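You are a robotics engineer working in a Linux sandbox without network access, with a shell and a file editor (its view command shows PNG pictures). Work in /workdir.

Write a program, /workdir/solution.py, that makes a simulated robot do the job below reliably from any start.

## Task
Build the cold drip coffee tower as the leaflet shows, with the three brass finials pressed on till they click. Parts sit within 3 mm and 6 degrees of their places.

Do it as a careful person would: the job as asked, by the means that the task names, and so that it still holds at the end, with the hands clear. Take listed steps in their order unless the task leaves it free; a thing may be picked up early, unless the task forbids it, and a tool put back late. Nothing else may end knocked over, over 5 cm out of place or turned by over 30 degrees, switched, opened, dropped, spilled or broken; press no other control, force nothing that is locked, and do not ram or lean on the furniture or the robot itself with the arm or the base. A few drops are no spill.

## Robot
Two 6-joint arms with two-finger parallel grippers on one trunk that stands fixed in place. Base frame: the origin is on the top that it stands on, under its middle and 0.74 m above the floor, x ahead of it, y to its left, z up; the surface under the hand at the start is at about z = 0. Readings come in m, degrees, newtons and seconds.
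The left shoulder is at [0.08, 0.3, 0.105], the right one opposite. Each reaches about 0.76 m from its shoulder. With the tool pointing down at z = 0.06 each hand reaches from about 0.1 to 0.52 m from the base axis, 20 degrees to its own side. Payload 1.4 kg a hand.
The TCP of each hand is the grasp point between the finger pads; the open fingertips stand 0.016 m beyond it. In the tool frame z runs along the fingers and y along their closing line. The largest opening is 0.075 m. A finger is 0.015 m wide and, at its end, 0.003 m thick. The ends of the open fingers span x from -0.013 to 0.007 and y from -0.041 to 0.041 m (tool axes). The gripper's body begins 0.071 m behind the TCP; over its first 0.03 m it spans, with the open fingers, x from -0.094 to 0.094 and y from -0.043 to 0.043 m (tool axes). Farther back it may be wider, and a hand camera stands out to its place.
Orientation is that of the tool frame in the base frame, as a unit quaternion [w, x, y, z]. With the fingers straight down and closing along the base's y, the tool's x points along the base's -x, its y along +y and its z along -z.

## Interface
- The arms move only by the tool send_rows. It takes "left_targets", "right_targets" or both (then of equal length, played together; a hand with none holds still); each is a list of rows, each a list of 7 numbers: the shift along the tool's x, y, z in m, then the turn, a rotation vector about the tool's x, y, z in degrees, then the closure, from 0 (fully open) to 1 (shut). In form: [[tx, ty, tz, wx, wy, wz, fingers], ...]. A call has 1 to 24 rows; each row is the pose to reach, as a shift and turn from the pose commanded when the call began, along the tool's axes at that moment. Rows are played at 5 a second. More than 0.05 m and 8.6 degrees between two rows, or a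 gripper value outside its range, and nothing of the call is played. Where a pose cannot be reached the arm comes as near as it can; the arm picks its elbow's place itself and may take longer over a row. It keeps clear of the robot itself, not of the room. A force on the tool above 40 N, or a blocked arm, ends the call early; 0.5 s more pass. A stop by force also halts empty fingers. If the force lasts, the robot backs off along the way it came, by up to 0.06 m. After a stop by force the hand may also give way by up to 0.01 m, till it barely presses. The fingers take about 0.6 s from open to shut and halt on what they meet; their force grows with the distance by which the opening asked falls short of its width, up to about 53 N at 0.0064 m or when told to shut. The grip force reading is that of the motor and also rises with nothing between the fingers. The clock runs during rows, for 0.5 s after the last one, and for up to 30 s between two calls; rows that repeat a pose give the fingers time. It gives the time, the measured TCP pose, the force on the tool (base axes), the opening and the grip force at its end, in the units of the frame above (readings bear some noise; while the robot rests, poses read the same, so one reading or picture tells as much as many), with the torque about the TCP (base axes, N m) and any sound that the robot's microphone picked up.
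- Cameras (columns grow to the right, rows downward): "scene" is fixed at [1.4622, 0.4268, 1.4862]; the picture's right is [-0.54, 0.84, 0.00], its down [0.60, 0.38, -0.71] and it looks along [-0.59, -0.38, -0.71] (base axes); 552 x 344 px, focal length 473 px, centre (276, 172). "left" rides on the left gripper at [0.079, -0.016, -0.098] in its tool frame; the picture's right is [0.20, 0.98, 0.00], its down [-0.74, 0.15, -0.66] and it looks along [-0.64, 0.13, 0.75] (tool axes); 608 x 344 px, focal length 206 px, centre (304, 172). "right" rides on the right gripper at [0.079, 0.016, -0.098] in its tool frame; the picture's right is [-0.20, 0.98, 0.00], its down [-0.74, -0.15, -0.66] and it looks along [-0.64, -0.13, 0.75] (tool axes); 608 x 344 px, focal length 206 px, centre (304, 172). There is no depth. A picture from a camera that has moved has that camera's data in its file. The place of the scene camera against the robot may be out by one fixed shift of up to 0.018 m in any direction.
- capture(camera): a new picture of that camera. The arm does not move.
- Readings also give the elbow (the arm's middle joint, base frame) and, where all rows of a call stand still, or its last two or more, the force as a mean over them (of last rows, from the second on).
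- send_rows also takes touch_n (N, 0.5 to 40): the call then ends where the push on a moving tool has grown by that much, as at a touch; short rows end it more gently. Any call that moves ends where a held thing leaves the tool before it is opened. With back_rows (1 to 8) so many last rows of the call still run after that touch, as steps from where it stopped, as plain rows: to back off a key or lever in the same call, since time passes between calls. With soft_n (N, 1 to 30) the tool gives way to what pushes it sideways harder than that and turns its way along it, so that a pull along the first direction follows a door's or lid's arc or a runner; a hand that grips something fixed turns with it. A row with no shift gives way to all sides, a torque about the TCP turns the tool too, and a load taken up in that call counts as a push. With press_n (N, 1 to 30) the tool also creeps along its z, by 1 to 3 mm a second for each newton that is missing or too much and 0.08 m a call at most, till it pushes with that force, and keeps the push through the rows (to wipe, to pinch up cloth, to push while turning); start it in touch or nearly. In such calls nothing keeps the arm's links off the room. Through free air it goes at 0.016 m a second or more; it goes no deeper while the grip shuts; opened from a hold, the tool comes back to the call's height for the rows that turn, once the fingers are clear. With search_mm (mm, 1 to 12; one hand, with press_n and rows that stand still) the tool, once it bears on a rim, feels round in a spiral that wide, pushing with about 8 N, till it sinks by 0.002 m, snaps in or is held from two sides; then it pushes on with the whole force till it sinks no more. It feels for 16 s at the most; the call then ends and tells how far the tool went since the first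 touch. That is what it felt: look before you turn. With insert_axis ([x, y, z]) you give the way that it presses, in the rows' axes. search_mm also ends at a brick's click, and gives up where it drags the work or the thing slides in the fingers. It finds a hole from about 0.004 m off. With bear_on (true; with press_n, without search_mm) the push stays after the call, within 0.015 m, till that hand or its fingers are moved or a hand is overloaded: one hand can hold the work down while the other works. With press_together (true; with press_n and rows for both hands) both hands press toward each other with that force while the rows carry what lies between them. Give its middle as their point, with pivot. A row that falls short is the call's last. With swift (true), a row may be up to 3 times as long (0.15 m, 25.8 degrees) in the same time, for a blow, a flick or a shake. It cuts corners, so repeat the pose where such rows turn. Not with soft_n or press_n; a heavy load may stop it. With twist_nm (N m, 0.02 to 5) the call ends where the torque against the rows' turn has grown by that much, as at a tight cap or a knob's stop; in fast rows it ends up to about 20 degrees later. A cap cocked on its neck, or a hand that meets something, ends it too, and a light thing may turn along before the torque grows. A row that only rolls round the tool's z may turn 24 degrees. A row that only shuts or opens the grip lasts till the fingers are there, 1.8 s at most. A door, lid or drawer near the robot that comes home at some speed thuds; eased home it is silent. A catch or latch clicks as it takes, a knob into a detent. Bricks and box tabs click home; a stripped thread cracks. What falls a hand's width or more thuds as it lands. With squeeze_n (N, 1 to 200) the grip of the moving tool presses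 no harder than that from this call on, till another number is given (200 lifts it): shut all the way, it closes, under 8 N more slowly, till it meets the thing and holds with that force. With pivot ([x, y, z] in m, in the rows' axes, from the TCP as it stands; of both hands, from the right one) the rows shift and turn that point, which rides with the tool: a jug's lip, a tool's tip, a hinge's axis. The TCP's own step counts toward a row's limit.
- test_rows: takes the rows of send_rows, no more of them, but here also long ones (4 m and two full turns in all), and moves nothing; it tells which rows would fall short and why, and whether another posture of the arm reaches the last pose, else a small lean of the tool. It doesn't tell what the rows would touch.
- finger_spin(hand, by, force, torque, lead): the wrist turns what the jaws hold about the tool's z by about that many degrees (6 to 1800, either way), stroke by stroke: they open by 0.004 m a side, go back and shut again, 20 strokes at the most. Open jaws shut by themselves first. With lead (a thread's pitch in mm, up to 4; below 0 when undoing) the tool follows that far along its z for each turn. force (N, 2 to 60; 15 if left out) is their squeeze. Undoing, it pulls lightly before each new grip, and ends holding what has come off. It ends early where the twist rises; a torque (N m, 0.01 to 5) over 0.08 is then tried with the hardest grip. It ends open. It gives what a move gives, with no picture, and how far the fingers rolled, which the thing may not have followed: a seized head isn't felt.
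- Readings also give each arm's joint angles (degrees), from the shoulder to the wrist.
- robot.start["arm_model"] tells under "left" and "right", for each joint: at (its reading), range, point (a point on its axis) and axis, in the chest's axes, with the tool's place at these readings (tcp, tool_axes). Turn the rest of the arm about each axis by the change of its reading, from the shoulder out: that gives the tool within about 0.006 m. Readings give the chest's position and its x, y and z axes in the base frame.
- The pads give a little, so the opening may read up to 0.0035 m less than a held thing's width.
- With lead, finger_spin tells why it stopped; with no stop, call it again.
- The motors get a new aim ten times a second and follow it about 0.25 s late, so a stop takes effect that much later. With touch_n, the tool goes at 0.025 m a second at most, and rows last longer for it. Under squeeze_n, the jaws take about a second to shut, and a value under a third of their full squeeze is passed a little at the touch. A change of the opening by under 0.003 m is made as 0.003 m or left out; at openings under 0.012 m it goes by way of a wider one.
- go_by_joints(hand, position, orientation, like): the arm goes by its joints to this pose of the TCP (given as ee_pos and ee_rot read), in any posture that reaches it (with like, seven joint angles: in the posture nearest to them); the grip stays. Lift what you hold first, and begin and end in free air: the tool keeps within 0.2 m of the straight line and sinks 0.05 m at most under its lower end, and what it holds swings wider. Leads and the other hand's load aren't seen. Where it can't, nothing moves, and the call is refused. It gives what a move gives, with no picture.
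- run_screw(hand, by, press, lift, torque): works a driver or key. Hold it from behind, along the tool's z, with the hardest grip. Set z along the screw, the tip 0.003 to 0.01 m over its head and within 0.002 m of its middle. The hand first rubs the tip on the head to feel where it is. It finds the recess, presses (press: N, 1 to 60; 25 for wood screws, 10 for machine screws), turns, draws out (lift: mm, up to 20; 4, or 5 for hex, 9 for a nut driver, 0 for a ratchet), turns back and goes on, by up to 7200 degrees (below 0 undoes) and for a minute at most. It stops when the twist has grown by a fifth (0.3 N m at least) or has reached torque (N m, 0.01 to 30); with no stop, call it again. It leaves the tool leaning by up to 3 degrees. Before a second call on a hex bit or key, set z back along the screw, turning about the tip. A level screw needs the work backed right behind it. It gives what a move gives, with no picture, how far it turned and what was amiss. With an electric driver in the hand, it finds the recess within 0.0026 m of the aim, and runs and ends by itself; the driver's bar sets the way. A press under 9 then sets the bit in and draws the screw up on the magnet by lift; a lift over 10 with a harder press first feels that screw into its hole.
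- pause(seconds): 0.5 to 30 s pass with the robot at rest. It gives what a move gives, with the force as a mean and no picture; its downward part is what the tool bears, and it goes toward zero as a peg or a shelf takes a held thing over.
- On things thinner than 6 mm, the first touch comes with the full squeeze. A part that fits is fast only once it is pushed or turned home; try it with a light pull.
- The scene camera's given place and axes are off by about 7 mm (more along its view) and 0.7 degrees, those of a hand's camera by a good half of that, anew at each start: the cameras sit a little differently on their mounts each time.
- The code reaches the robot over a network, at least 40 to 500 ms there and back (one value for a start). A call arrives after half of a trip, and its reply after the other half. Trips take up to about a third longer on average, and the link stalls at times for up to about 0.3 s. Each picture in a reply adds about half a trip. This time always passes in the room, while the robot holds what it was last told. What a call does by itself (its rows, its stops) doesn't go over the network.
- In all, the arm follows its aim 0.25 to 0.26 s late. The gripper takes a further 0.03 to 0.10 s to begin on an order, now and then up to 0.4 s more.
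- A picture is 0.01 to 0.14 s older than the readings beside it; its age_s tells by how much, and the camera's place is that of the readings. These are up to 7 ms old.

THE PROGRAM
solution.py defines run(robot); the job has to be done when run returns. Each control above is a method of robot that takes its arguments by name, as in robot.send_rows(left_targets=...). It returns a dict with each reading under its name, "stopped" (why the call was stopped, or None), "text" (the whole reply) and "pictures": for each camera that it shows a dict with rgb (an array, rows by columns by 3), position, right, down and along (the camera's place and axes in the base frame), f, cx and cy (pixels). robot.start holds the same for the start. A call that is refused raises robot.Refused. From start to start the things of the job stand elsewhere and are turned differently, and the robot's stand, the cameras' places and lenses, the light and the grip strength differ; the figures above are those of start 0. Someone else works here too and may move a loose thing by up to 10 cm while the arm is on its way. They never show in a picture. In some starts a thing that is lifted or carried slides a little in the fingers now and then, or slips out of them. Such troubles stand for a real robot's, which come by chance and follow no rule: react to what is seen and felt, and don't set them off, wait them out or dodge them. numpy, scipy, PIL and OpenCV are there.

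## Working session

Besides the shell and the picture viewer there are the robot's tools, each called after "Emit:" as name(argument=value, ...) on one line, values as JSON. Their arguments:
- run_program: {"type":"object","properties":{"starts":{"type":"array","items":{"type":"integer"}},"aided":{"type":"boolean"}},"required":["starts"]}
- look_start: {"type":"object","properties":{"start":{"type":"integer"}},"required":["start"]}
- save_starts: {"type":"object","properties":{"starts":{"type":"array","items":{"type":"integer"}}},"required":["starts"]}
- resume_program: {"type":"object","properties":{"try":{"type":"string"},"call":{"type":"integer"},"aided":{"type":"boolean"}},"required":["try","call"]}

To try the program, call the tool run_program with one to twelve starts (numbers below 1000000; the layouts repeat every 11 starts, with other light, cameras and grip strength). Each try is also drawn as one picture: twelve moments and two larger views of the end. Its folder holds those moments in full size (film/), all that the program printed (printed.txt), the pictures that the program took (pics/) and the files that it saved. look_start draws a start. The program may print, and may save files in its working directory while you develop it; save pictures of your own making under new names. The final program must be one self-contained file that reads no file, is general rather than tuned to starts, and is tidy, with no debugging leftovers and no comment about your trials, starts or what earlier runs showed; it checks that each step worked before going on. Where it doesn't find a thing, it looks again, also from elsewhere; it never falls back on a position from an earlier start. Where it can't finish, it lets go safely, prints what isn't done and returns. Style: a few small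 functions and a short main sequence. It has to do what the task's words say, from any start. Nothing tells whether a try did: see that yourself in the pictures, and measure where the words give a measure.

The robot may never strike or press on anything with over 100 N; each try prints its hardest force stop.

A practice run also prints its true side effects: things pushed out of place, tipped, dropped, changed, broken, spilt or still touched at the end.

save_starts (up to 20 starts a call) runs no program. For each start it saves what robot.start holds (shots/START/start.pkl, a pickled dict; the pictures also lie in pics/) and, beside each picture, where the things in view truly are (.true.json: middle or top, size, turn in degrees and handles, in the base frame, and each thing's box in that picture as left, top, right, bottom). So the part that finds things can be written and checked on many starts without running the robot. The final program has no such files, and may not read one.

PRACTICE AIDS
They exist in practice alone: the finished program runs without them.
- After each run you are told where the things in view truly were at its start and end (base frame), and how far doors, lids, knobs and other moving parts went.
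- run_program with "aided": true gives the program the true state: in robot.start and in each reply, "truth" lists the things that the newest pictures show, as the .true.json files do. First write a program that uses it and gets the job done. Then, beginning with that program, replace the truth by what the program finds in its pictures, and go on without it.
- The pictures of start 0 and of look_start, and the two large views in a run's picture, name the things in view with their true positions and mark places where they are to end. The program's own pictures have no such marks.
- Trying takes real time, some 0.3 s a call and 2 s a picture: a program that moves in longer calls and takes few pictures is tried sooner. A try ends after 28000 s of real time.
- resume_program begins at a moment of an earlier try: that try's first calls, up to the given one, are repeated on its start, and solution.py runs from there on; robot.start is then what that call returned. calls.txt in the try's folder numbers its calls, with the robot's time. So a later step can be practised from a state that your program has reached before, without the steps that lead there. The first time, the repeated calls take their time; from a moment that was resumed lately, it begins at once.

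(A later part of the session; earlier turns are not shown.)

```bash
cd /workdir; cat src/p6_motion.py src/p7_finding.py
```

```text
# ---------------------------------------------------------------- moving

BACKLASH = np.array([0.17, 0.32, 0.36, 0.28, 0.2, 0.18])  # command that friction swallows when a joint reverses
FULL_OPENING = 0.075
PARKED = {'right': np.array([-20, -25, 65, 80, 90, 0]), 'left': np.array([30, -25, 65, 75, 90, 0])}


def row_length(joints):
    """The steps between postures, each as a share of the longest row that is used."""
    tools = forward('right', joints)[6]
    spin = np.degrees(Rotation.from_matrix((inv(tools[:-1]) @ tools[1:])[:, :3, :3]).magnitude())
    return np.maximum.reduce([norm(np.diff(tools[:, :3, 3], axis=0), axis=1) / 0.045, spin / 7.5,
                              abs(np.diff(joints, axis=0)).max(1) / 11])


def send(scene, arm, commands):
    """Plays a list of joint commands as rows, and raises if the arm is stopped or cannot follow."""
    line = np.array([arm.command, *commands])
    line = np.concatenate([np.linspace(start, end, 2 + int(length))[1:]
                           for start, end, length in zip(line, line[1:], row_length(line))])
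    for batch in np.split(line, range(24, len(line), 24)):
        twists = map(to_twist, inv(forward(arm.hand, arm.command)[6]) @ forward(arm.hand, batch)[6])
        rows = [[*twist[:3].tolist(), *np.degrees(twist[3:]).tolist(), arm.closure] for twist in twists]
        reply = scene.robot.send_rows(**{arm.hand + '_targets': rows})
        for step in np.diff([arm.command, *batch], axis=0):
            arm.way = np.where(abs(step) > 0.02, np.sign(step), arm.way)
        for each in scene.arms.values():
            each.read(reply)
        halted = reply['stopped'] or 'out of reach' in reply['text'] and 'the arm fell short'
        arm.command = arm.joints if halted else batch[-1]
        scene.clicks += any(sound in str(reply.get('heard')) for sound in ('snap', 'click'))
        if arm.load and arm.opening < 0.5 * arm.width:
            arm.load.lose()
            arm.load, halted = None, 'the part has slipped out of the fingers'
        if halted:
            raise Trouble(halted)
    return reply


def travel(scene, arm, goal):
    """Takes the arm to a posture by a free way, slowly near both ends."""
    path = route(Space(scene, arm), arm.true_joints, goal)
    fine = np.concatenate([between(start, end, 0.002)[1:] for start, end in zip(path, path[1:])])
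    step = row_length(np.array([path[0], *fine]))
    pace = np.minimum(0.22 + 0.3 * np.minimum(step.cumsum(), step.sum() - step.cumsum()), 0.8)
    rows = np.flatnonzero(np.diff(np.floor((step / pace).cumsum())))
    lag = arm.command - arm.joints - arm.way * BACKLASH / 2
    send(scene, arm, [arm.reading_for(fine[row]) + lag * (1 - row / len(fine)) for row in [*rows, len(fine) - 1]])


def park(scene, arm):
    """Folds the arm up high, turned to where it is clear of things."""
    postures = PARKED[arm.hand] + np.outer([0, -25, 25, -50, 50], np.eye(6)[0])
    travel(scene, arm, postures[Space(scene, arm).gaps(postures)[0].argmax()])


def glide(scene, arm, tool, pace=0.008):
    """Moves the tool straight to a frame near by, allowing for the joints' friction."""
    twist = to_twist(inv(arm.pose) @ tool)
    count = 1 + int(max(norm(twist[:3]), 0.15 * norm(twist[3:])) / pace)
    line = arm.reach(np.array([arm.pose @ from_twist(twist * (row + 1) / count) for row in range(count)]))
    if np.isnan(line).any() or abs(np.diff([arm.true_joints, *line], axis=0)).max() > 25:
        raise Unreachable('out of reach')
    change = line - arm.true_joints
    reverses = (abs(change[-1]) > 0.12) & (np.sign(change[-1]) != arm.way)
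    commands = arm.command + change + reverses * np.sign(change[-1]) * BACKLASH
    return send(scene, arm, np.clip(commands, LIMITS[0] + 0.1, LIMITS[1] - 0.1))


def settle(scene, arm, thing, goal, within, pace=0.008):
    """Glides until the fingers, or the thing that they hold, are believed to stand in the goal frame."""
    for _ in range(3):
        hold = inv(thing.pose) @ arm.pose
        tool = arm.relieved(goal @ hold, goal)
        if apart(thing.pose, tool @ inv(hold)) < within:
            break
        glide(scene, arm, tool, pace)


def yielding(arm, joints, point, force):
    """How many degrees each soft joint gives as the tool presses on a point with this force."""
    return np.r_[force, np.cross(point, force)] @ joint_twists(arm.hand, arm.frames(joints)) / STIFFNESS


def push(scene, arm, point, force):
    """Sets the command so far beyond the readings that the tool presses on a point with this force."""
    command = np.clip(arm.joints + yielding(arm, arm.true_joints, point, force), LIMITS[0] + 0.1, LIMITS[1] - 0.1)
    return send(scene, arm, np.linspace(arm.command, command, 3 + int(abs(command - arm.command).max() / 2))[1:])


def set_jaws(scene, arm, opening):
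    arm.closure = float(np.clip(1 - opening / FULL_OPENING, 0, 1))
    send(scene, arm, [arm.command] * 2)


def look(scene, arm):
    return View(scene, arm, scene.robot.capture(camera=arm.hand)['pictures'][arm.hand])


# ---------------------------------------------------------------- finding

SYMMETRY = {'base': 120, 'shelf': 120, 'rack': 360, 'leaflet': 360}  # all others are round
TABLE = (-0.2, -0.85), (0.58, 0.3)
SPOTS = {'right': [(0.28, -0.28, 0), (0.3, -0.45, 0), (0.22, -0.62, 0), (0.05, -0.55, 0), (-0.05, -0.6, 0.12),
                   (0.18, -0.35, 0), (0.36, -0.1, 0), (0.2, -0.05, 0), (0, -0.17, 0)],
         'left': [(0.36, 0.1, 0), (0.3, -0.1, 0), (0.14, 0.08, 0)]}


def spins(kind):
    return turn('z', np.arange(0, 360, SYMMETRY.get(kind, 15)))


@functools.lru_cache(maxsize=None)
def rests(kind):
    """The frames in which a thing stays put on a level top, the most upright first."""
    if kind in SYMMETRY:
        return [np.eye(4)]
    shape, found = SHAPES[kind], []
    hull = ConvexHull(shape.corners[:, ::2])
    for (x, z, offset), ends in zip(hull.equations, hull.points[hull.simplices]):
        rest = shift(z=-offset) @ turn('y', np.degrees(np.arctan2(x, -z)))
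        (along, _, height), feet = carry(rest, shape.middle[None])[0], ends @ rest[0, ::2]
        if x > -1e-6 and abs(along - feet.mean()) < np.ptp(feet) / 2 + 0.003 and np.ptp(feet) > 0.3 * height:
            found.append(shift(-along) @ rest)
    return sorted(found, key=lean)


@functools.lru_cache(maxsize=None)
def sketch(kind, rest):
    """Points on a resting thing and on the top round it, their materials, and which of them are on the thing."""
    points, materials, frame = [], [], rests(kind)[rest]
    for name, offset, count in [(kind, frame, 50)] + [(name, offset, 4) for name, offset in STOCK if kind == 'rack']:
        shape = SHAPES[name]
        nearest = [shape.pieces[number].material
                   for number in np.argmin([piece.distance(shape.dots) for piece in shape.pieces], axis=0)]
        chosen = RANDOM.choice(np.flatnonzero(np.array(nearest) != 'faint'), count)
        points += [*carry(offset, shape.dots[chosen] * 0.9 + shape.middle * 0.1)]
        materials += [MATERIALS.index(nearest[number]) for number in chosen]
    if kind == 'leaflet':
        face = SHAPES[kind].pieces[0]
        around = face.middle + 1.15 * (np.linspace(*face.ends, 5).reshape(-1, 3) - face.middle)
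        around = around[abs((around - face.middle) / (face.corners.max(0) - face.middle)).max(1) > 1.1]
    else:
        sides, around = ConvexHull(carry(frame, SHAPES[kind].corners)[:, :2]).equations, ring(1, 0, 24)
        around *= ((0.012 - sides[:, 2]) / np.maximum(around[:, :2] @ sides[:, :2].T, 1e-6)).min(1)[:, None]
    materials += [np.bincount(materials).argmax()] * len(around)
    return np.r_[points, around], np.array(materials), np.arange(len(materials)) < len(points)


def heat(view, places, level):
    """For each resting thing and each of its places: the likeness summed on it and round it, and the points counted.

    What is known to stand higher than the level is left out.
    """
    grid = np.mgrid[4:view.size[0]:8, 4:view.size[1]:8].T
    solids = [solid for solid in view.scene.solids() if carry(solid[2], solid[1].corners)[:, 2].max() > level + 0.003]
    covered = np.any([np.isfinite(depth) for _, _, depth in view.hits(grid.reshape(-1, 2), solids)], axis=0)
    covered = cv2.dilate(covered.reshape(grid.shape[:2]).astype(np.uint8), np.ones((2, 2))) > 0
    maps, not_table = np.zeros((len(MATERIALS), *view.size[::-1])), 1 - likeness(view.colour, FAINT) ** 2
    for material in {material for resting in places for material in sketch(*resting)[1]}:
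        maps[material] = likeness(view.colour, material) * not_table
    maps[GLASS] = np.clip(tint(view.colour) / 0.07, 0, 1)
    for resting, frames in places.items():
        points, materials, inside = sketch(*resting)
        sums, near = np.zeros((len(frames), 2, 2)), view.within(*view.project(frames[:, :3, 3]), border=-40)
        shares = np.c_[inside / inside.sum(), ~inside / (~inside).sum()]
        for some in np.array_split(np.flatnonzero(near), 1 + near.sum() // 1000):
            pixels, depth = view.project(carry(frames[some], points))
            column, row = np.moveaxis(np.clip(pixels, 0, view.size - 1).astype(int), -1, 0)
            weight = (view.within(pixels, depth) & ~covered[row // 8, column // 8]) / (1 + (depth / view.arm.RANGE) ** 4)
            sums[some] = np.stack([(maps[materials, row, column] * weight) @ shares, weight @ shares], axis=1)
        yield sums


def guesses(views, restings, low, high, level=0.0):
    """For each kind of thing and way of resting: the few poses within a level rectangle that look most like it."""
    places = {}
    for kind, rest in restings:
        step, lying = 0.003 + 0.07 * SHAPES[kind].radius, 1 < lean(rests(kind)[rest]) < 179
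        x, y, angle = np.mgrid[low[0]:high[0]:step * (1 + 0.3 * lying), low[1]:high[1]:step * (1 + 0.3 * lying),
                               0:360 if lying else SYMMETRY.get(kind, 1):15].reshape(3, -1)
        places[kind, rest] = shift(x, y, level) @ turn('z', angle)
    totals = [0] * len(places)
    for view in views:
        totals = [total + sums for total, sums in zip(totals, heat(view.recall(), places, level))]
    found = []
    for ((kind, rest), frames), sums in zip(places.items(), totals):
        score = (sums[:, 0] / (sums[:, 1] + [0.25, 0.05])) @ [1, -1]
        for _ in range(4):
            best = frames[score.argmax()]
            if score.max() > 0.12:
                found.append((kind, best @ rests(kind)[rest]))
            score[norm(frames[:, :2, 3] - best[:2, 3], axis=1) < 0.6 * SHAPES[kind].radius] = 0
    return found


def weigh(scene, views, thing, pose, leaning):
    """Puts a thing near a pose and fits it to all views; returns the share of its outline that they bear out."""
    rough = thing.kind in SYMMETRY or lean(pose) > 20
    thing.put(scene.belief, pose, spread(5 + 4 * rough, 6 * leaning, 7 * leaning, 6 * rough),
              shift(*carry(pose, thing.shape.middle[None])[0]))
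    lengths = np.array([len(view.recall().contour(thing)[0]) for view in views])
    best = np.argsort(-lengths)[:4]
    shares = [views[number].recall().fit(thing, need=0.4) or 0 for number in best]
    return shares @ lengths[best] / (lengths[best].sum() + 10) - 0.08 * leaning


def find(scene, views, things, candidates, leanings=(False,)):
    """Gives things those of the candidate poses that fit best; things that are not found stay without a parent."""
    belief, trials = scene.belief, []
    for (kind, pose), leaning in itertools.product(candidates, leanings):
        thing, before = next(thing for thing in things if thing.kind == kind), (belief.mean.copy(), belief.cov.copy())
        trials.append((weigh(scene, views, thing, pose, leaning), kind, thing.pose, leaning))
        thing.parent, (belief.mean, belief.cov) = None, before
    say('find', ' '.join(f'{kind[:4]}:{share:.2f}@{pose[0,3]:.3f},{pose[1,3]:.3f},{pose[2,3]:.3f} L{lean(pose):.0f}{"*" * leaning}' for share, kind, pose, leaning in sorted(trials, key=lambda trial: -trial[0])[:8]))
    for share, kind, pose, leaning in sorted(trials, key=lambda trial: -trial[0]):
        thing = next((thing for thing in things if thing.kind == kind and not thing.parent), None)
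        core = carry(pose, np.linspace([0, 0, 0.005], [0, 0, SHAPES[kind].high[2] - 0.005], 9))
        taken = any(other.shape.distance(carry(inv(other.pose), core)).min() < 0.003 for other in scene.things
                    if other.known and (other.kind == kind or not other.built and other.kind != 'rack'))
        if thing and share > 0.42 and not taken:
            weigh(scene, views, thing, pose, leaning)
    refit(views, things)


def find_upright(scene, views, things):
    restings = sorted({(thing.kind, 0) for thing in things})
    find(scene, views, things, guesses(views, restings, *TABLE))


def find_fallen(scene, views, thing, low, high):
    """Seeks a thing within a rectangle, resting any way on the table or on something flat, or leaning on it."""
    restings = [(thing.kind, rest) for rest in range(len(rests(thing.kind)))]
    candidates = [(thing.kind, pose) for pose in thing.hints] + guesses(views, restings, low, high)
    for flat in scene.every('base', 'shelf', 'rack'):
        if flat.known:
            corners = carry(flat.pose, flat.shape.corners)
            start, end = np.maximum(low, corners.min(0)[:2]), np.minimum(high, corners.max(0)[:2])
            if (start < end).all():
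                candidates += guesses(views, restings, start, end, corners[:, 2].max())
    find(scene, views, [thing], candidates, (False, True))


def refit(views, things):
    for view, thing in itertools.product(views, things):
        if thing.known:
            view.recall().fit(thing, need=0.6)


def look_at(scene, arm, spots, distance, slope):
    """A picture of each spot that the arm can get a view of; spots above the table are seen more from the side."""
    views = []
    for spot in np.array(spots, float):
        with contextlib.suppress(Unreachable):
            travel(scene, arm, viewpoint(Space(scene, arm), spot, distance, slope - 200 * spot[2]))
            views.append(look(scene, arm))
    return views


def sweep(scene, slope):
    """Pictures of the whole table from above."""
    views = []
    for hand, spots in SPOTS.items():
        views += look_at(scene, scene.arms[hand], spots, 0.4, slope)
        park(scene, scene.arms[hand])
    return views


def survey(scene):
    """Finds everything on the table, the large and plain things first, and looks again for what is missing."""
    (base,), (leaflet,), views = scene.every('base'), scene.every('leaflet'), []
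    find_upright(scene, [View(scene, scene.mast, scene.robot.start['pictures']['scene'])], [leaflet])
    if leaflet.known:
        leaflet.put(scene.belief, leaflet.pose, spread(15, 0, 0, 4))
    for slope in (70, 58, 80):
        views += sweep(scene, slope)
        refit(views, [leaflet])
        for kinds, afresh in itertools.product(INVENTORY, (True, False)):
            group = scene.every(*kinds)
            if not all(thing.known for thing in group):
                wanted = [thing for thing in group if afresh and thing is not leaflet or not thing.known]
                for thing in wanted:
                    thing.parent = None
                find_upright(scene, views, wanted)
        say('survey', [thing.kind for thing in scene.things if not thing.known])
        if all(thing.known for thing in scene.things):
            break
    base.built, scene.safe_height = 'base', 0.115
    set_jaws(scene, scene.arms['left'], 0.012)


def relocate(scene, thing):
    """Finds a lost thing again: first round about where it was last, then anywhere on the table."""
    views = []
    if thing.hints:
        spot = carry(thing.hints[0], thing.shape.middle[None])[0] * [1, 1, 0]
        views = look_at(scene, scene.arms['right'], [spot, *spot + ring(0.1, 0, 4)], 0.33, 65)
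        find_fallen(scene, views, thing, spot[:2] - 0.2, spot[:2] + 0.2)
    if not thing.known:
        find_fallen(scene, views + sweep(scene, RANDOM.uniform(55, 80)), thing, *TABLE)
    if not thing.known:
        raise Trouble(f'the {thing.kind} is not to be found')
    if thing.kind == 'base' and thing.hints:
        thing.rest = thing.rest @ min(spins('base'), key=lambda spin: -np.trace(inv(thing.hints[0]) @ thing.pose @ spin))
```

```bash
cd /workdir; cat src/p8_skills.py
```

```text
# ---------------------------------------------------------------- picking

# In millimetres: the grasp's offset from the part's axis, the height of the fingertips on the part,
# the width held and the opening to come and go with; then the tool's tilts to choose from.
Grip = collections.namedtuple('Grip', 'offset tips width opening tilts')
GRIPS = {
    'base': Grip(-51.6, 19.5, 19, 36, (0, 10)),
    'drip dish': Grip(40, 6.5, 1.5, 22, (10, 20, 0)),
    'carafe': Grip(0, 77, 46, 70, (20, 30, 10)),
    'funnel': Grip(0, 10, 52, 75, (20, 10, 30, 0)),
    'pale post': Grip(0, 100, 18, 38, (25, 32, 40, 50)),
    'shelf': Grip(-37.2, 2, 35.5, 49, (25, 30, 35, 40, 43)),
    'coffee cylinder': Grip(0, 70, 56, 75, (35, 45, 55)),
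    'filter': Grip(0, 50, 12, 24, (36, 40, 44)),
    'spreader': Grip(0, 7, 56, 75, (35, 40, 45)),
    'dark post': Grip(0, 70, 18, 38, (35, 42, 50, 60)),
    'finial': Grip(0, 5, 20, 38, (55, 52, 48)),
    'globe': Grip(0, 84, 48, 72, (58, 54, 64)),
    'lid': Grip(0, 7, 54, 75, (52, 50, 47)),
    'needle': Grip(0, 106, 20, 38, (80, 85, 76)),
}
PAD = 0.009  # from the TCP to the middle of the pads
LIFT = 0.015  # how far the hand and its load keep over a part as they come and go


def grasp(kind, side, tilt):
    """The tool's frame in the part's."""
    grip = GRIPS[kind]
    height = (grip.tips + 7 * np.cos(np.radians(tilt)) + 6.3 * np.sin(np.radians(tilt))) * MM
    return shift(grip.offset * MM, 0, height) @ pointing(side, tilt) @ shift(z=-PAD)


def holds(kind, pose):
    """The holds to choose from on a part that stands or lies in this pose, the handiest first."""
    grip, lying = GRIPS[kind], lean(pose) > 30
    return [grasp(kind, side, tilt) @ shift(z=-0.002 * lying)
            for tilt in ((55, 62, 70, 80, 90) if lying else (*grip.tilts, 15, 2))
            for side in (90, -90)[:1 + bool(grip.offset)]]


def clearance(kind, pose):
    """How far the open fingers must rise to be clear of a part in this pose."""
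    return (carry(pose, SHAPES[kind].corners) - carry(pose, [[0, 0, GRIPS[kind].tips * MM]]))[:, 2].max() + 0.004


def open_space(scene, kind, *touched):
    """The room as the right arm meets it with its fingers opened for a part."""
    return Space(scene, scene.arms['right'], touched, [(jaws(GRIPS[kind].opening * MM), np.eye(4))])


def easiest(space, kind, pose, hold, depth=0.01, mouth=None):
    """How easily a part in this pose is reached with this hold, there and straight above, and in which spin.

    Up to the depth the tool should keep its tilt, and its camera should see the mouth, if there is one.
    """
    heights = np.array([0, depth + 0.004, max(depth, clearance(kind, pose)) + LIFT])
    upright = shift(z=heights) @ (pose @ spins(kind))[:, None] @ hold
    tools = space.arm.relieved(upright, upright)
    tipped = np.degrees(norm((tools - upright)[:, 1, :3, 2], axis=1))
    strain = np.nan_to_num(norm((space.arm.reach(tools[:, 0])[:, 4:] - [90, 0]) / 90, axis=1))
    ease = np.minimum(space.ease(tools), 1.2 - tipped / 6) * (1 - 0.1 * strain)
    if mouth is not None:
        cameras = space.arm.camera_at(tools[:, 1])
        for number in np.flatnonzero(ease > 0):
            seen = (off_centre(cameras[number, None], mouth)[0] < 1.1
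                    and space.open_view(cameras[number, :3, 3], mouth, 0.01, space.touched))
            ease[number] *= 1 if seen else 0.7
    return ease.max(), spins(kind)[ease.argmax()]


def easiest_at(scene, seat, hold):
    return easiest(open_space(scene, seat.kind, seat.holder), seat.kind, seat.pose, hold, seat.depth, seat.mouth)


def choose(scene, parts, seat):
    """The part to take and the hold on it that suit both the pick and the seat, or else the pick alone."""
    options, first = [], seat.kind == 'shelf' and min(parts, key=lambda part: norm(part.pose[:2, 3] - SHOULDER))
    for rank, hold in enumerate(holds(seat.kind, parts[0].pose)):
        placing, _ = easiest_at(scene, seat, hold)
        for part in parts:
            picking, spin = easiest(open_space(scene, part.kind, part, part.parent), part.kind, part.pose, hold)
            ease = min(1.5 * picking, placing) * (1 - 0.04 * rank / (1 + bool(GRIPS[part.kind].offset)))
            if picking > 0:
                options.append((max(ease, 0) + 0.05 * picking + (part is first and ease > 0.3), part, spin, hold, 180 - lean(hold), picking, placing))
    if not options:
        raise Trouble(f'there is no way to hold the {seat.kind}')
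    _, part, spin, hold, *info = max(options, key=lambda option: option[0])
    say('choose', seat.kind, np.array(info), part.pose[:3, 3], round(lean(part.pose)))
    part.rest = part.rest @ spin
    return part, hold


def observe(scene, arm, things):
    """Fits things, then whatever else is near, to a new picture; returns the share found of each one's outline."""
    view, right = look(scene, arm), scene.arms['right']
    for each in dict.fromkeys([arm, right]):
        view.fit(each.fingers)
    shares = [view.follow(thing) if arm is right else view.fit(thing) for thing in things]
    for other in scene.things:
        if other.known and other not in things and norm(other.pose[:3, 3] - things[0].pose[:3, 3]) < 0.22:
            view.fit(other, need=0.65)
    return np.nan_to_num(np.array(shares, float))


def take_hold(scene, part, hold):
    """Brings the open fingers down round a part, checking on the way that it is there, and shuts them."""
    arm, grip, top = scene.arms['right'], GRIPS[part.kind], clearance(part.kind, part.pose)
    above = shift(z=top + LIFT) @ part.pose @ hold
    set_jaws(scene, arm, grip.opening * MM)
    travel(scene, arm, arm.reach(arm.relieved(above, above)))
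    for height, need in ((top / 2 + 0.003, 0.42), (0, 0.25)):
        part.loosen(spread(1.5 if part.root is part else 0.7, 0, 0, 0))
        shares = observe(scene, arm, [*dict.fromkeys([part, part.root])])
        say('pick', shares.round(2), (to_twist(inv(part.pose) @ arm.pose @ inv(hold)) * 1000).round(1))
        if shares[0] < need:
            (part if shares[-1] > 0.5 else part.root).lose()
            raise Trouble(f'the {part.kind} is not where it was')
        settle(scene, arm, arm.fingers, shift(z=height) @ part.pose @ hold, 0.0012 + height / 4)
    set_jaws(scene, arm, 0)
    say('closed', arm.opening, (to_twist(inv(part.pose) @ arm.pose @ inv(hold)) * 1000).round(1))
    if abs(arm.opening - grip.width * MM) > min(0.005, grip.width * MM * 0.3 + 0.0025) or arm.opening < 0.0008:
        let_go(scene, part)
        part.lose()
        raise Trouble(f'the fingers have missed the {part.kind}')


def let_go(scene, part):
    """Opens the fingers and lifts them clear of the part."""
    arm = scene.arms['right']
    arm.load = None
    set_jaws(scene, arm, GRIPS[part.kind].opening * MM)
    settle(scene, arm, arm.fingers, shift(z=clearance(part.kind, part.pose) + LIFT) @ arm.pose, 0.004, 0.006)


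def withdraw(scene):
    """Lifts the right hand straight up until its load, or else its fingers, are clear of everything."""
    arm, rises = scene.arms['right'], np.arange(0.01, 0.125, 0.004)
    thing = arm.load or arm.fingers
    clear = scene.gap(thing, shift(z=rises) @ thing.pose) > 0.008
    goal = shift(z=rises[clear.argmax()] + 0.01) @ arm.pose
    glide(scene, arm, arm.relieved(goal, goal), 0.004)


def pick(scene, part, hold):
    """Lifts a part. The jaws centre it between them and leave it as it is along their faces."""
    arm, pad = scene.arms['right'], shift(z=PAD)
    take_hold(scene, part, hold)
    off = to_twist(inv(arm.pose @ pad) @ part.pose @ hold @ pad) * [1, 0, 1, 0, 1, 0]
    arm.load, arm.width, part.hints = part, arm.opening, [part.pose]
    part.put(arm.fingers, arm.pose @ pad @ from_twist(off) @ inv(hold @ pad), spread(1.5, 1.5, 1.5, 1.5),
             shift(*(arm.pose @ pad)[:3, 3]))
    withdraw(scene)
    say('lifted', arm.opening, observe(scene, arm, [part]).round(2), (scene.belief.mean[part.slot] * 1000).round(1))


def free_place(scene, part, seat):
    """A free place on the table to lay the held part, if possible one from which it can be taken to its seat."""
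    space, hold, options = open_space(scene, part.kind), inv(part.pose) @ scene.arms['right'].pose, []
    ways = [(rest, [other for other in holds(part.kind, rest) if easiest_at(scene, seat, other)[0] > 0.2])
            for rest in rests(part.kind)]
    for rest, wanted in ways * (400 // len(ways)):
        pose = shift(*RANDOM.uniform((0.15, -0.6), (0.46, 0.1))) @ turn('z', RANDOM.uniform(0, 360)) @ rest
        if scene.gap(part, pose) > 0.025:
            ease, spin = easiest(space, part.kind, pose, hold)
            if ease > 0.2:
                onward = max([easiest(space, part.kind, pose, other)[0] for other in wanted], default=0)
                options.append((min(ease, 0.7) + 2 * np.clip(onward, 0, 0.9) - lean(rest) / 360, pose @ spin))
    if not options:
        raise Trouble(f'there is no place to lay the {part.kind}')
    say('free place', len(options), max(options, key=lambda option: option[0])[0])
    return max(options, key=lambda option: option[0])[1]


def set_down(scene, seat):
    """Lays the held part on the table."""
    arm = scene.arms['right']
    part, pose = arm.load, free_place(scene, arm.load, seat)
    above = shift(z=LIFT + 0.01) @ pose
    travel(scene, arm, arm.reach(arm.relieved(above @ inv(part.pose) @ arm.pose, above)))
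    observe(scene, arm, [part])
    settle(scene, arm, part, shift(z=0.006) @ pose, 0.003)
    glide(scene, arm, shift(z=-0.011) @ arm.pose, 0.003)
    push(scene, arm, part.middle, np.zeros(3))
    part.put(scene.belief, pose, spread(6, 0, 0, 5), shift(*part.middle))
    let_go(scene, part)
    say('laid', observe(scene, arm, [part]), part.pose[:3, 3], lean(part.pose))


# ---------------------------------------------------------------- placing

PECKS = [0, 0, *(0.0016 * np.exp(2j * np.pi * np.arange(5) / 5)), *(0.003 * np.exp(2j * np.pi * np.arange(0.5, 6) / 6))]


def misfit(part, seat):
    """The part's foot in the seat's frame."""
    return (inv(seat.pose) @ part.pose)[:3, 3]


def watch(scene, part, seat, spin, across):
    """Brings the left camera, if it can, to where it sees the seat's mouth and is out of the right arm's way."""
    arm, watcher, expected = scene.arms['right'], scene.arms['left'], []
    for height in (0, clearance(part.kind, seat.pose) + LIFT):
        tool = shift(z=height) @ seat.pose @ spin @ inv(part.pose) @ arm.pose
        real = arm.physical(arm.reach(arm.relieved(tool, tool)))
        expected += arm.bodies(real, [(jaws(GRIPS[part.kind].opening * MM), np.eye(4))])[1:]
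    space = Space(scene, watcher, expected=expected)
    with contextlib.suppress(Unreachable):
        travel(scene, watcher, viewpoint(space, seat.mouth, 0.19, 28, across, part.shape.high[0] + 0.01, [part, seat.holder]))


def inspect(scene, part, seat, tag=''):
    """Looks at a part and its holder with both hands' cameras; returns the best share found of each one's outline.

    The right camera judges distance poorly, so that is left to the left one.
    """
    right, left = scene.arms['right'], scene.arms['left']
    near = observe(scene, right, [part, seat.holder])
    part.loosen_along(0.002 * unit(part.middle - right.camera.pose[:3, 3]))
    far = observe(scene, left, [part, seat.holder])
    rel = adjoint(inv(shift(*seat.mouth))) @ (part.jacobian - seat.holder.jacobian)
    say(tag, np.r_[near[::-1], far[::-1]].round(2), (misfit(part, seat) * 1000).round(1), round(lean(inv(seat.pose) @ part.pose), 1), 'sd', (1000 * np.sqrt(np.diag(rel @ scene.belief.cov @ rel.T))[:3]).round(1), 'lag', (right.command - right.joints).round(1))
    return np.maximum(near, far)


def doubt(part, seat):
    """The level direction in which the part's foot is least surely known against its seat, times that spread."""
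    effect = (adjoint(inv(shift(*part.pose[:3, 3]))) @ (part.jacobian - seat.holder.jacobian))[:2]
    variance, axes = np.linalg.eigh(effect @ part.belief.cov @ effect.T)
    return axes[:, 1] * np.sqrt(variance[1])


def hover(scene, part, seat, spin):
    """Carries the part over its seat and measures both afresh, since either may have shifted on the way."""
    arm, above = scene.arms['right'], seat.pose @ shift(z=seat.depth + LIFT) @ spin
    travel(scene, arm, arm.reach(arm.relieved(above @ inv(part.pose) @ arm.pose, above)))
    watch(scene, part, seat, spin, seat.mouth - arm.camera.pose[:3, 3])
    part.loosen(spread(2.5, 3.5, 2.5, 1.5))
    if inspect(scene, part, seat, 'hover')[1] < 0.35:
        seat.holder.root.lose()
        raise Trouble(f'the {seat.holder.kind} is not where it was')
    if norm(doubt(part, seat)) > 0.0012:
        watch(scene, part, seat, spin, doubt(part, seat))
        inspect(scene, part, seat, 'hover2')


def lower(scene, part, seat, aim):
    """Lowers the part into its seat, a deep one in stages; returns whether it got there."""
    arm = scene.arms['right']
    for height in [*np.arange(seat.depth - 0.01, 0.02, -0.03), 0]:
        goal = seat.pose @ shift(z=height - 0.0015) @ aim
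        glide(scene, arm, arm.relieved(goal @ inv(part.pose) @ arm.pose, goal), 0.003)
        part.loosen(spread(0.5, 0.5, 0.5, 0.5))
        seat.holder.loosen(spread(1.5 if seat.holder.kind == 'carafe' else 0.3, 0, 0, 0))
        inspect(scene, part, seat, 'down')
        if misfit(part, seat)[2] > height + seat.slack:
            return False
    return True


def insert(scene, part, seat, spin):
    """Lines the part up over its seat and lowers it; where it lands on the rim, tries again a little to one side."""
    arm, drift = scene.arms['right'], np.zeros(2)
    for attempt, peck in enumerate(PECKS):
        aim = shift(*np.array([peck.real, peck.imag]) - drift) @ spin
        if attempt == 1:
            watch(scene, part, seat, spin, seat.mouth - scene.arms['left'].camera.pose[:3, 3])
        for _ in range(3):
            settle(scene, arm, part, seat.pose @ shift(z=seat.depth + 0.004) @ aim, 0.0008)
            inspect(scene, part, seat, 'near')
            if norm(misfit(part, seat)[:2] - aim[:2, 3]) < 0.0009:
                break
        start = misfit(part, seat)[:2]
        if lower(scene, part, seat, aim):
            return
        drift += (np.clip(misfit(part, seat)[:2] - start, -0.003, 0.003) - drift) / 2
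        push(scene, arm, part.pose[:3, 3], np.zeros(3))
        settle(scene, arm, part, shift(z=0.005) @ part.pose, 0.002)
    withdraw(scene)
    set_down(scene, seat)
    raise Trouble(f'the {part.kind} does not go in')


def centre(scene, part, seat):
    """Shifts the carafe, which has play in its dish, onto the tower's axis: by its neck or by the funnel in it."""
    arm, stack = scene.arms['right'], [part] + [seat.holder] * (part.kind == 'funnel')
    for _ in range(6):
        off = seat.holder.root.pose[:2, 3] - np.mean([thing.pose[:2, 3] for thing in stack], axis=0)
        say('centre', (off * 1000).round(1))
        if norm(off) < 0.001:
            break
        glide(scene, arm, shift(*off) @ arm.pose)
        stack[-1].loosen(spread(1, 0, 0.3, 0))
        inspect(scene, part, seat, 'centred')


def release(scene, part, seat):
    """Lets go of a part in its seat and makes sure that it stays down and upright."""
    part.put(seat.holder, seat.pose, spread(1.2, 2, 1.5, 1))
    let_go(scene, part)
    if inspect(scene, part, seat, 'after')[0] < 0.3:
        part.lose()
    if not part.known or misfit(part, seat)[2] > seat.slack + 0.001 or lean(part.pose) > 5:
        raise Trouble(f'the {part.kind} is not in its place')
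    if part.kind != 'finial':
        scene.belief.measure(np.eye(len(scene.belief.mean))[part.slot][2:5] * [[1], [0.06], [0.06]],
                             -scene.belief.mean[part.slot][2:5] * [1, 0.06, 0.06], 0.0005)


def place(scene, part, seat):
    """Puts the held part in its seat. If the hold does not allow it, lays it down to be taken anew."""
    ease, spin = easiest_at(scene, seat, inv(part.pose) @ scene.arms['right'].pose)
    if ease <= 0:
        set_down(scene, seat)
        raise Trouble(f'the {part.kind} needs another hold')
    hover(scene, part, seat, spin)
    insert(scene, part, seat, spin)
    if part.kind in ('carafe', 'funnel'):
        centre(scene, part, seat)
    release(scene, part, seat)


def pressing_hold(scene, part):
    """The hold on a seated finial that leaves the wrist the most room to press."""
    arm, space, options = scene.arms['right'], open_space(scene, part.kind, part, part.parent), []
    for tilt, spin in itertools.product(range(50, 76, 5), turn('z', np.arange(0, 360, 5))):
        tool = part.pose @ spin @ grasp(part.kind, 0, tilt)
        joints = arm.reach(tool)
        if arm.headroom(joints) > 5:
            give = yielding(arm, joints, part.pose[:3, 3], [0, 0, -1])[3]
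            force = (LIMITS[1, 3] - arm.reading_for(joints)[3]) / give
            ease = space.ease(np.array([[tool, shift(z=clearance(part.kind, part.pose) + LIFT) @ tool]]))[0]
            if ease > 0:
                options.append((min(force / 24, 1) + 0.4 * min(ease, 0.7) - 0.001 * (tilt + abs(joints[4] - 90)), inv(part.pose) @ tool, tilt, force, ease))
    if not options:
        raise Trouble('there is no way to press the finial')
    say('pressing', np.array(max(options, key=lambda option: option[0])[2:]))
    return max(options, key=lambda option: option[0])[1]


def press_home(scene, part):
    """Takes a seated finial anew and presses it straight down, harder and harder, until it clicks."""
    arm, clicks = scene.arms['right'], scene.clicks
    if not part.known:
        raise Trouble('the finial is not on its post')
    take_hold(scene, part, pressing_hold(scene, part))
    for force in (5, 10, 14, 17, 20, 23, 26):
        reply = push(scene, arm, part.pose[:3, 3], [0, 0, -force])
        say('press', force, reply['right_ft_force'], (arm.pose[:3, 3] * 1000).round(1), arm.command.round(1), (arm.command - arm.joints).round(1))
        if scene.clicks > clicks:
            break
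    for force in (force / 2, 2, 0):
        push(scene, arm, part.pose[:3, 3], [0, 0, -force])
    let_go(scene, part)
    if scene.clicks == clicks:
        raise Trouble('the finial has not clicked')
```

```bash
cd /workdir; cat src/p9_main.py; cat dev/go.py dev/wrap.py dev/s2.py dev/dry.py dev/ed.py
```

```text
# ---------------------------------------------------------------- the job

# What goes on what; in millimetres, the height of its foot over that of its holder, and how deep it engages.
Step = collections.namedtuple('Step', 'name kind on hole height depth')
STEPS = [
    Step('drip dish', 'drip dish', 'base', None, 19, 5),
    Step('carafe', 'carafe', 'drip dish', None, 3, 13),
    Step('funnel', 'funnel', 'carafe', None, 80, 8),
    *[Step(f'pale post {hole + 1}', 'pale post', 'base', hole, 10, 14) for hole in range(3)],
    Step('lower shelf', 'shelf', 'base', None, 149, 26),
    Step('coffee cylinder', 'coffee cylinder', 'lower shelf', None, -8, 20),
    Step('filter', 'filter', 'coffee cylinder', None, 24, 71),
    Step('spreader', 'spreader', 'coffee cylinder', None, 89, 6),
    *[Step(f'dark post {hole + 1}', 'dark post', 'lower shelf', hole, 12, 14) for hole in range(3)],
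    Step('upper shelf', 'shelf', 'lower shelf', None, 127, 22),
    *[Step(f'finial {hole + 1}', 'finial', 'upper shelf', hole, 12, 10) for hole in range(3)],
    Step('globe', 'globe', 'upper shelf', None, -4, 16),
    Step('lid', 'lid', 'globe', None, 92, 6),
    Step('needle', 'needle', 'lid', None, -87, 104),
]


class Seat:
    """The place where a part belongs, riding on its holder."""

    def __init__(self, holder, step):
        self.holder, self.kind, self.depth = holder, step.kind, step.depth * MM
        self.slack = np.clip(self.depth / 2, 0.003, 0.006)  # how much too high a seated part may seem
        self.offset = shift(z=step.height * MM) @ (np.eye(4) if step.hole is None else HOLES[step.hole])

    @property
    def pose(self):
        return self.holder.pose @ self.offset

    @property
    def mouth(self):
        return (self.pose @ shift(z=self.depth))[:3, 3]


def roomier(scene, base):
    """A pose close to the base's own, and clear of other things, in which the arm is least cramped as it builds."""
    x, y, angle = np.mgrid[-0.045:0.046:0.005, -0.045:0.046:0.005, -24:25:4].reshape(3, -1)
    moved = np.hypot(x, y) + 0.0003 * abs(angle)
    poses, moved = (shift(x, y) @ base.pose @ turn('z', angle))[moved < 0.046], moved[moved < 0.046]
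    reach = norm((poses[:, None] @ [np.eye(4), *HOLES])[..., :2, 3] - SHOULDER, axis=-1)
    gap = np.concatenate([scene.gap(base, some) for some in np.array_split(poses, 50)])
    merit = np.minimum(reach[:, 1:].min(1), 0.19) + 0.5 * np.minimum(reach[:, 0], 0.235) - 0.15 * moved
    return poses[np.argmax(merit - 2 * np.maximum(0.02 - gap, 0))]


def drag(scene, base, goal):
    """Takes the base by the web on its leading side and draws it over the table."""
    arm, space, start, options = scene.arms['right'], open_space(scene, 'base', base), base.pose, []
    for spin, side, tilt in itertools.product(spins('base'), (90, -90), GRIPS['base'].tilts):
        hold = spin @ grasp('base', side, tilt)
        ease = space.ease(np.array([[shift(z=z) @ pose @ hold for pose in (start, goal) for z in (0, 0.025)]]))[0]
        options.append((min(ease, 1) + 0.3 * unit(hold[:2, 3]) @ unit((inv(start) @ goal)[:2, 3]) - 0.005 * tilt - 9 * (ease <= 0), hold))
    merit, hold = max(options, key=lambda option: option[0])
    say('drag', merit, start[:3, 3], to_twist(inv(start) @ goal))
    take_hold(scene, base, hold)
    for share in np.linspace(0, 1, 2 + int(apart(start, goal) / 0.005))[1:]:
        settle(scene, arm, arm.fingers, start @ from_twist(share * to_twist(inv(start) @ goal)) @ hold, 0.004)
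        say('dragging', round(share, 2), (to_twist(inv(goal @ hold) @ arm.pose) * 1000).round(1), arm.reply['right_ft_force'], arm.opening, (arm.command - arm.joints).round(1))
    push(scene, arm, goal[:3, 3], np.zeros(3))
    base.put(scene.belief, goal, spread(6, 0, 0, 6))
    let_go(scene, base)
    say('dragged', observe(scene, arm, [base]), to_twist(inv(goal) @ base.pose))


def make_room(scene, seat):
    """Draws the base a little away from the right shoulder if need be, and numbers its holes, the nearest last."""
    base = seat.holder
    goal = roomier(scene, base)
    if apart(base.pose, goal) > 0.006:
        if scene.arms['right'].load:
            set_down(scene, seat)
        drag(scene, base, goal)
    base.rest = base.rest @ min(spins('base'), key=lambda spin: norm((base.pose @ spin @ HOLES[2])[:2, 3] - SHOULDER))
    scene.site = base.pose


def seat_for(scene, step):
    return Seat(next(thing for thing in scene.things if thing.built == step.on), step)


def build(scene, step):
    """Puts the step's part in its place, going on from wherever an earlier attempt has left things."""
    arm, seat = scene.arms['right'], seat_for(scene, step)
    parts = [thing for thing in scene.every(step.kind) if not thing.built]
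    for thing in [seat.holder, *parts]:
        if not thing.known:
            relocate(scene, thing.root)
    park(scene, scene.arms['left'])
    if step is STEPS[0] and (scene.site is None or apart(seat.holder.pose, scene.site) > 0.02):
        make_room(scene, seat)
    if not arm.load:
        pick(scene, *choose(scene, [part for part in parts if part.hints][:1] or parts, seat))
    part = arm.load
    place(scene, part, seat)
    part.built = step.name


def persist(scene, name, attempts, action, *arguments):
    """Tries an action until it works, drawing the hand back after each failure; returns whether it did."""
    arm = scene.arms['right']
    for _ in range(attempts):
        try:
            action(scene, *arguments)
            return True
        except (Trouble, scene.robot.Refused) as trouble:
            print(f'{name}: {trouble}')
            say('TROUBLE', name, trouble)
        with contextlib.suppress(Trouble, scene.robot.Refused):
            if not arm.load:
                set_jaws(scene, arm, arm.opening + 0.016 * (arm.closure == 1))
            withdraw(scene)
    return False


def assemble(scene):
    """Takes the steps in their order for as long as they work; returns what is left undone."""
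    undone = []
    for number, step in enumerate(STEPS):
        if any(thing.built == step.name for thing in scene.things): continue  # DEV
        dev_step(scene, number, step)  # DEV
        if not persist(scene, step.name, 8, build, step):
            if scene.arms['right'].load:
                persist(scene, 'laying down', 3, set_down, seat_for(scene, step))
            return undone + [later.name for later in STEPS[number:]]
        part = next(thing for thing in scene.things if thing.built == step.name)
        if step.kind == 'finial' and not persist(scene, step.name, 3, press_home, part):
            undone.append('pressing ' + step.name)
    return undone


def run(robot):
    scene = Scene(robot)
    for hand, arm in scene.arms.items():
        View(scene, arm, robot.start['pictures'][hand]).fit(arm.fingers)
    undone = assemble(scene) if persist(scene, 'survey', 3, survey) else [step.name for step in STEPS]
    for arm in scene.arms.values():
        persist(scene, 'parking', 3, park, arm)
    print('Not done: ' + ', '.join(undone) if undone else 'The tower is built.')
"""python3 dev/go.py LAST [run step]: builds solution.py for the truth-started test, optionally resumed"""
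import sys,glob,base64,zlib,os
os.chdir('/workdir'); last=int(sys.argv[1]); res,call='',0
if len(sys.argv)>2:
    f=glob.glob(f'runs/{sys.argv[2]}/snap/step{int(sys.argv[3]):02d}_*.pkl')[0]; call=int(f.split('_')[-1][:-4])
    res=base64.b64encode(zlib.compress(open(f,'rb').read())).decode(); print('resume',sys.argv[2],'call',call)
open('/tmp/cfg.py','w').write(f'LAST={last}\nCALL0={call}\nRESUME={res!r}\nDROPS={os.environ.get("DROPS","{}")}\n')
os.system('dev/mk.sh /tmp/cfg.py dev/s2.py '+os.environ.get('EXTRA',''))


# ======== development wrapper
import pickle as _pickle, time as _time, os as _os, traceback as _tb, sys as _sys
np.set_printoptions(precision=4, suppress=True, linewidth=200)
DEV = {'n': 0, 'log': [], 'scene': None, 'truth': None, 't0': _time.time(), 'snap': True, 'time_s': 0, 'fits': []}
class _Proxy:
    def __init__(s, robot):
        s.robot, s.start, s.Refused = robot, robot.start, robot.Refused
        DEV['truth'] = robot.start.get('truth'); DEV['log'].append(('start', {}, robot.start))
    def __getattr__(s, name):
        def call(**kw):
            r = getattr(s.robot, name)(**kw); DEV['n'] += 1
            DEV['time_s'] = r.get('time_s', DEV['time_s'])
            if r.get('truth'): DEV['truth'] = r['truth']
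            q = dict(r); q['pictures'] = {c: {k: v for k, v in p.items() if k != 'rgb'} for c, p in (r.get('pictures') or {}).items()}
            DEV['log'].append((name, kw, q))
            if r.get('stopped'): say('STOPPED', r['stopped'])
            for line in r.get('text', '').split('\n'):
                if 'heard' in line or 'short' in line: say('TEXT', line)
            return r
        return call
def say(*a):
    with open('say.txt', 'a') as f: print(f"[{DEV['n']} {DEV['time_s']:.0f}s {_time.time()-DEV['t0']:.0f}r]", *a, file=f)
def _state(scene):
    own = [t for a in scene.arms.values() for t in (a.camera, a.fingers)]
    objs = [scene.belief] + list(scene.arms.values()) + own + scene.things + [scene.mast.camera, scene.mast]
    ref = lambda v: ('@', objs.index(v)) if isinstance(v, (Thing, Arm, Belief, Mast)) else v
    dump = lambda o: {k: ref(v) for k, v in o.__dict__.items() if k not in ('shape', 'cached', 'robot', 'reply', 'arms', 'things')}
    return [dump(o) for o in objs + [scene]]
def _restore(state, robot=None):
    scene = Scene.__new__(Scene)
    objs = [Belief.__new__(Belief)] + [Arm.__new__(Arm) for _ in range(2)] + [Thing.__new__(Thing) for _ in range(len(state) - 4)]
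    mast = 'mast' in state[-1]
    if mast: objs[-1] = Mast.__new__(Mast)
    for o, d in zip(objs + [scene], state):
        o.__dict__.update({k: objs[v[1]] if isinstance(v, tuple) and len(v) == 2 and isinstance(v[0], str) and v[0] == '@' else v for k, v in d.items()})
    if mast: objs = objs[:-2]
    for t in objs[3:]: t.shape = SHAPES.get(t.kind); t.__dict__.setdefault('hints', [])
    scene.__dict__.setdefault('site', None)
    for a in objs[1:3]: a.cached = (None, None); a.fingers.shape = jaws(round(a.opening, 4)); a.reply = {a.hand + '_joint angles': np.insert(a.joints, 2, 0), a.hand + '_opening': a.opening}
    scene.robot, scene.arms, scene.things = robot, {a.hand: a for a in objs[1:3]}, objs[7:]
    scene.belief.cov = scene.belief.cov.astype(float); scene.__dict__.setdefault('clicks', 0)
    return scene
def snapshot(scene, name):
    _os.makedirs('snap', exist_ok=True); _pickle.dump(_state(scene), open(f'snap/{name}.pkl', 'wb'))
_look = look
def look(scene, arm):
    view = _look(scene, arm); DEV['scene'] = scene
    if DEV['snap']: snapshot(scene, f"{DEV['n']:03d}_{arm.hand}")
    return view
def truths():
    T = DEV['truth'] or []; return T['things'] if isinstance(T, dict) else T
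def finish():
    _pickle.dump(DEV['log'], open('log.pkl', 'wb')); print('cpu', round(_time.process_time()), 'real', round(_time.time() - DEV['t0']))
_run,_send=run,send
class _Enough(Exception): pass
def dev_step(scene,i,step):
    snapshot(scene,f"step{i:02d}_{DEV['n']}"); DEV['step']=step.name
    if i>=LAST: raise _Enough()
    say('STEP',step.name)
def send(scene,arm,commands):
    rows=DROPS.get(DEV.get('step'))
    if rows and arm.load and len(commands)>=12:
        del DROPS[DEV['step']]; say('FORCED DROP'); part=arm.load
        _send(scene,arm,commands[:rows]); part.lose(); arm.load=None
        set_jaws(scene,arm,arm.opening+0.008); set_jaws(scene,arm,0); raise Trouble('forced drop')
    return _send(scene,arm,commands)
def run(robot):
    robot=_Proxy(robot)
    try:
        if RESUME:
            import base64,zlib; scene=_restore(_pickle.loads(zlib.decompress(base64.b64decode(RESUME))),robot); DEV['n']=CALL0
            print('undone',assemble(scene))
            for arm in scene.arms.values(): park(scene,arm)
        else: _run(robot)
    except _Enough: print('enough')
    except Exception as e: say(_tb.format_exc()); print('CRASH',repr(e)[:200])
    finally: robot.capture(camera='scene'); finish()
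"""dry run of the planning with a perfect robot: [FALL=1] python3 dev/dry.py layouts..."""
exec(open('/workdir/dev/lib.py').read())
def send(scene,arm,commands,**o):
    arm.command=np.array(commands[-1]); assert np.isfinite(arm.command).all()
    w=GRIPS[CUR[0]].width*MM if arm.hand=='right' else 0
    arm.read({arm.hand+'_joint angles':np.insert(arm.command,2,0),arm.hand+'_opening':max(w,(1-arm.closure)*0.075),'right_ft_force':0})
    scene.clicks+=1
    return {'text':'click','right_ft_force':0,'stopped':None}
def observe(scene,arm,things): return np.ones(len(things))
CUR=['base']; LOG=[]
def say(*a):
    if a[0]=='choose': LOG.append('t%d %.2f/%.2f'%tuple(a[2]))
    if a[0]=='pressing': LOG.append('P t%d F%.0f e%.2f'%tuple(a[1]))
    if a[0]=='drag': LOG.append(f'drag {a[1]:.2f} {norm(a[3][:3])*1000:.0f}mm')
    if a[0]=='TROUBLE': LOG.append(f'!{a[2]}')
    if a[0]=='free place': LOG.append(f'free {a[1]} {a[2]:.2f}')
    if a[0]=='dragged': CUR[0]='drip dish'
_drag=drag
def drag(*a): CUR[0]='base'; _drag(*a)
class R: Refused=KeyError
def test(s):
    global print,RANDOM
    sc=restored(pickle.load(open(f'/tmp/fnd/{s}.pkl','rb')),R); out=[]; print=lambda *a:None; RANDOM=np.random.default_rng(s+int(os.environ.get('SEED',0)))
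    for a in sc.arms.values(): a.command=a.joints; a.closure=0.84*(a.hand=='left'); a.way=np.zeros(6)
    t0=time.time()
    for step in STEPS:
        CUR[0]=step.kind; LOG.clear(); t1=time.time(); tag=''
        if os.environ.get('FALL') and step.kind in ('carafe','pale post','coffee cylinder','dark post','finial','globe','needle') and step.name[-1] not in '2':
            p=[t for t in sc.every(step.kind) if not t.built][0]; rest=min(rests(p.kind),key=lambda r:abs(lean(r)-90))
            while True:
                P=shift(*RANDOM.uniform((0.1,-0.7),(0.5,0.1)))@turn('z',RANDOM.uniform(0,360))@rest
                if sc.gap(p,P)>0.005: break
            p.put(sc.belief,P,spread(1,0,0,1)); p.hints=[P]; tag=f'FALLEN {p.middle[:2].round(2)}'
        ok=persist(sc,step.name,4,build,step)
        if ok and step.kind=='finial': persist(sc,step.name,1,press_home,[t for t in sc.things if t.built==step.name][0])
        if tag or not os.environ.get('FALL') or not ok: out.append(f'{step.name:16s} {time.time()-t1:3.0f}s {tag} '+' '.join(dict.fromkeys(LOG))+('' if ok else ' FAIL'))
        if not ok:
            if not tag: break
            seat=seat_for(sc,step); p.put(seat.holder,seat.pose,spread(1,1,1,1)); p.built=step.name; sc.arms['right'].load=None
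    return f'== {s} {time.time()-t0:.0f}s\n'+('\n' if os.environ.get('FALL') else ' | ').join(' '.join(o.split()) for o in out)
if __name__=='__main__':
    import multiprocessing as mp
    with mp.Pool(2) as p:
        for r in p.imap(test,[int(a) for a in sys.argv[1:]]): print(r,flush=True)
def sub(p,a,b):
    p='/workdir/src/'+[f for f in __import__('os').listdir('/workdir/src') if f.startswith(p)][0] if '/' not in p else p
    s=open(p).read(); assert s.count(a)==1,(p,a,s.count(a)); open(p,'w').write(s.replace(a,b))
def cut(p,a,b,new):
    """replaces from a up to (not including) b; b None = to the end"""
    p='/workdir/src/'+[f for f in __import__('os').listdir('/workdir/src') if f.startswith(p)][0] if '/' not in p else p
    s=open(p).read(); assert s.count(a)==1,(p,a,s.count(a)); i=s.index(a); j=len(s) if b is None else s.index(b,i+1); open(p,'w').write(s[:i]+new+s[j:])
```

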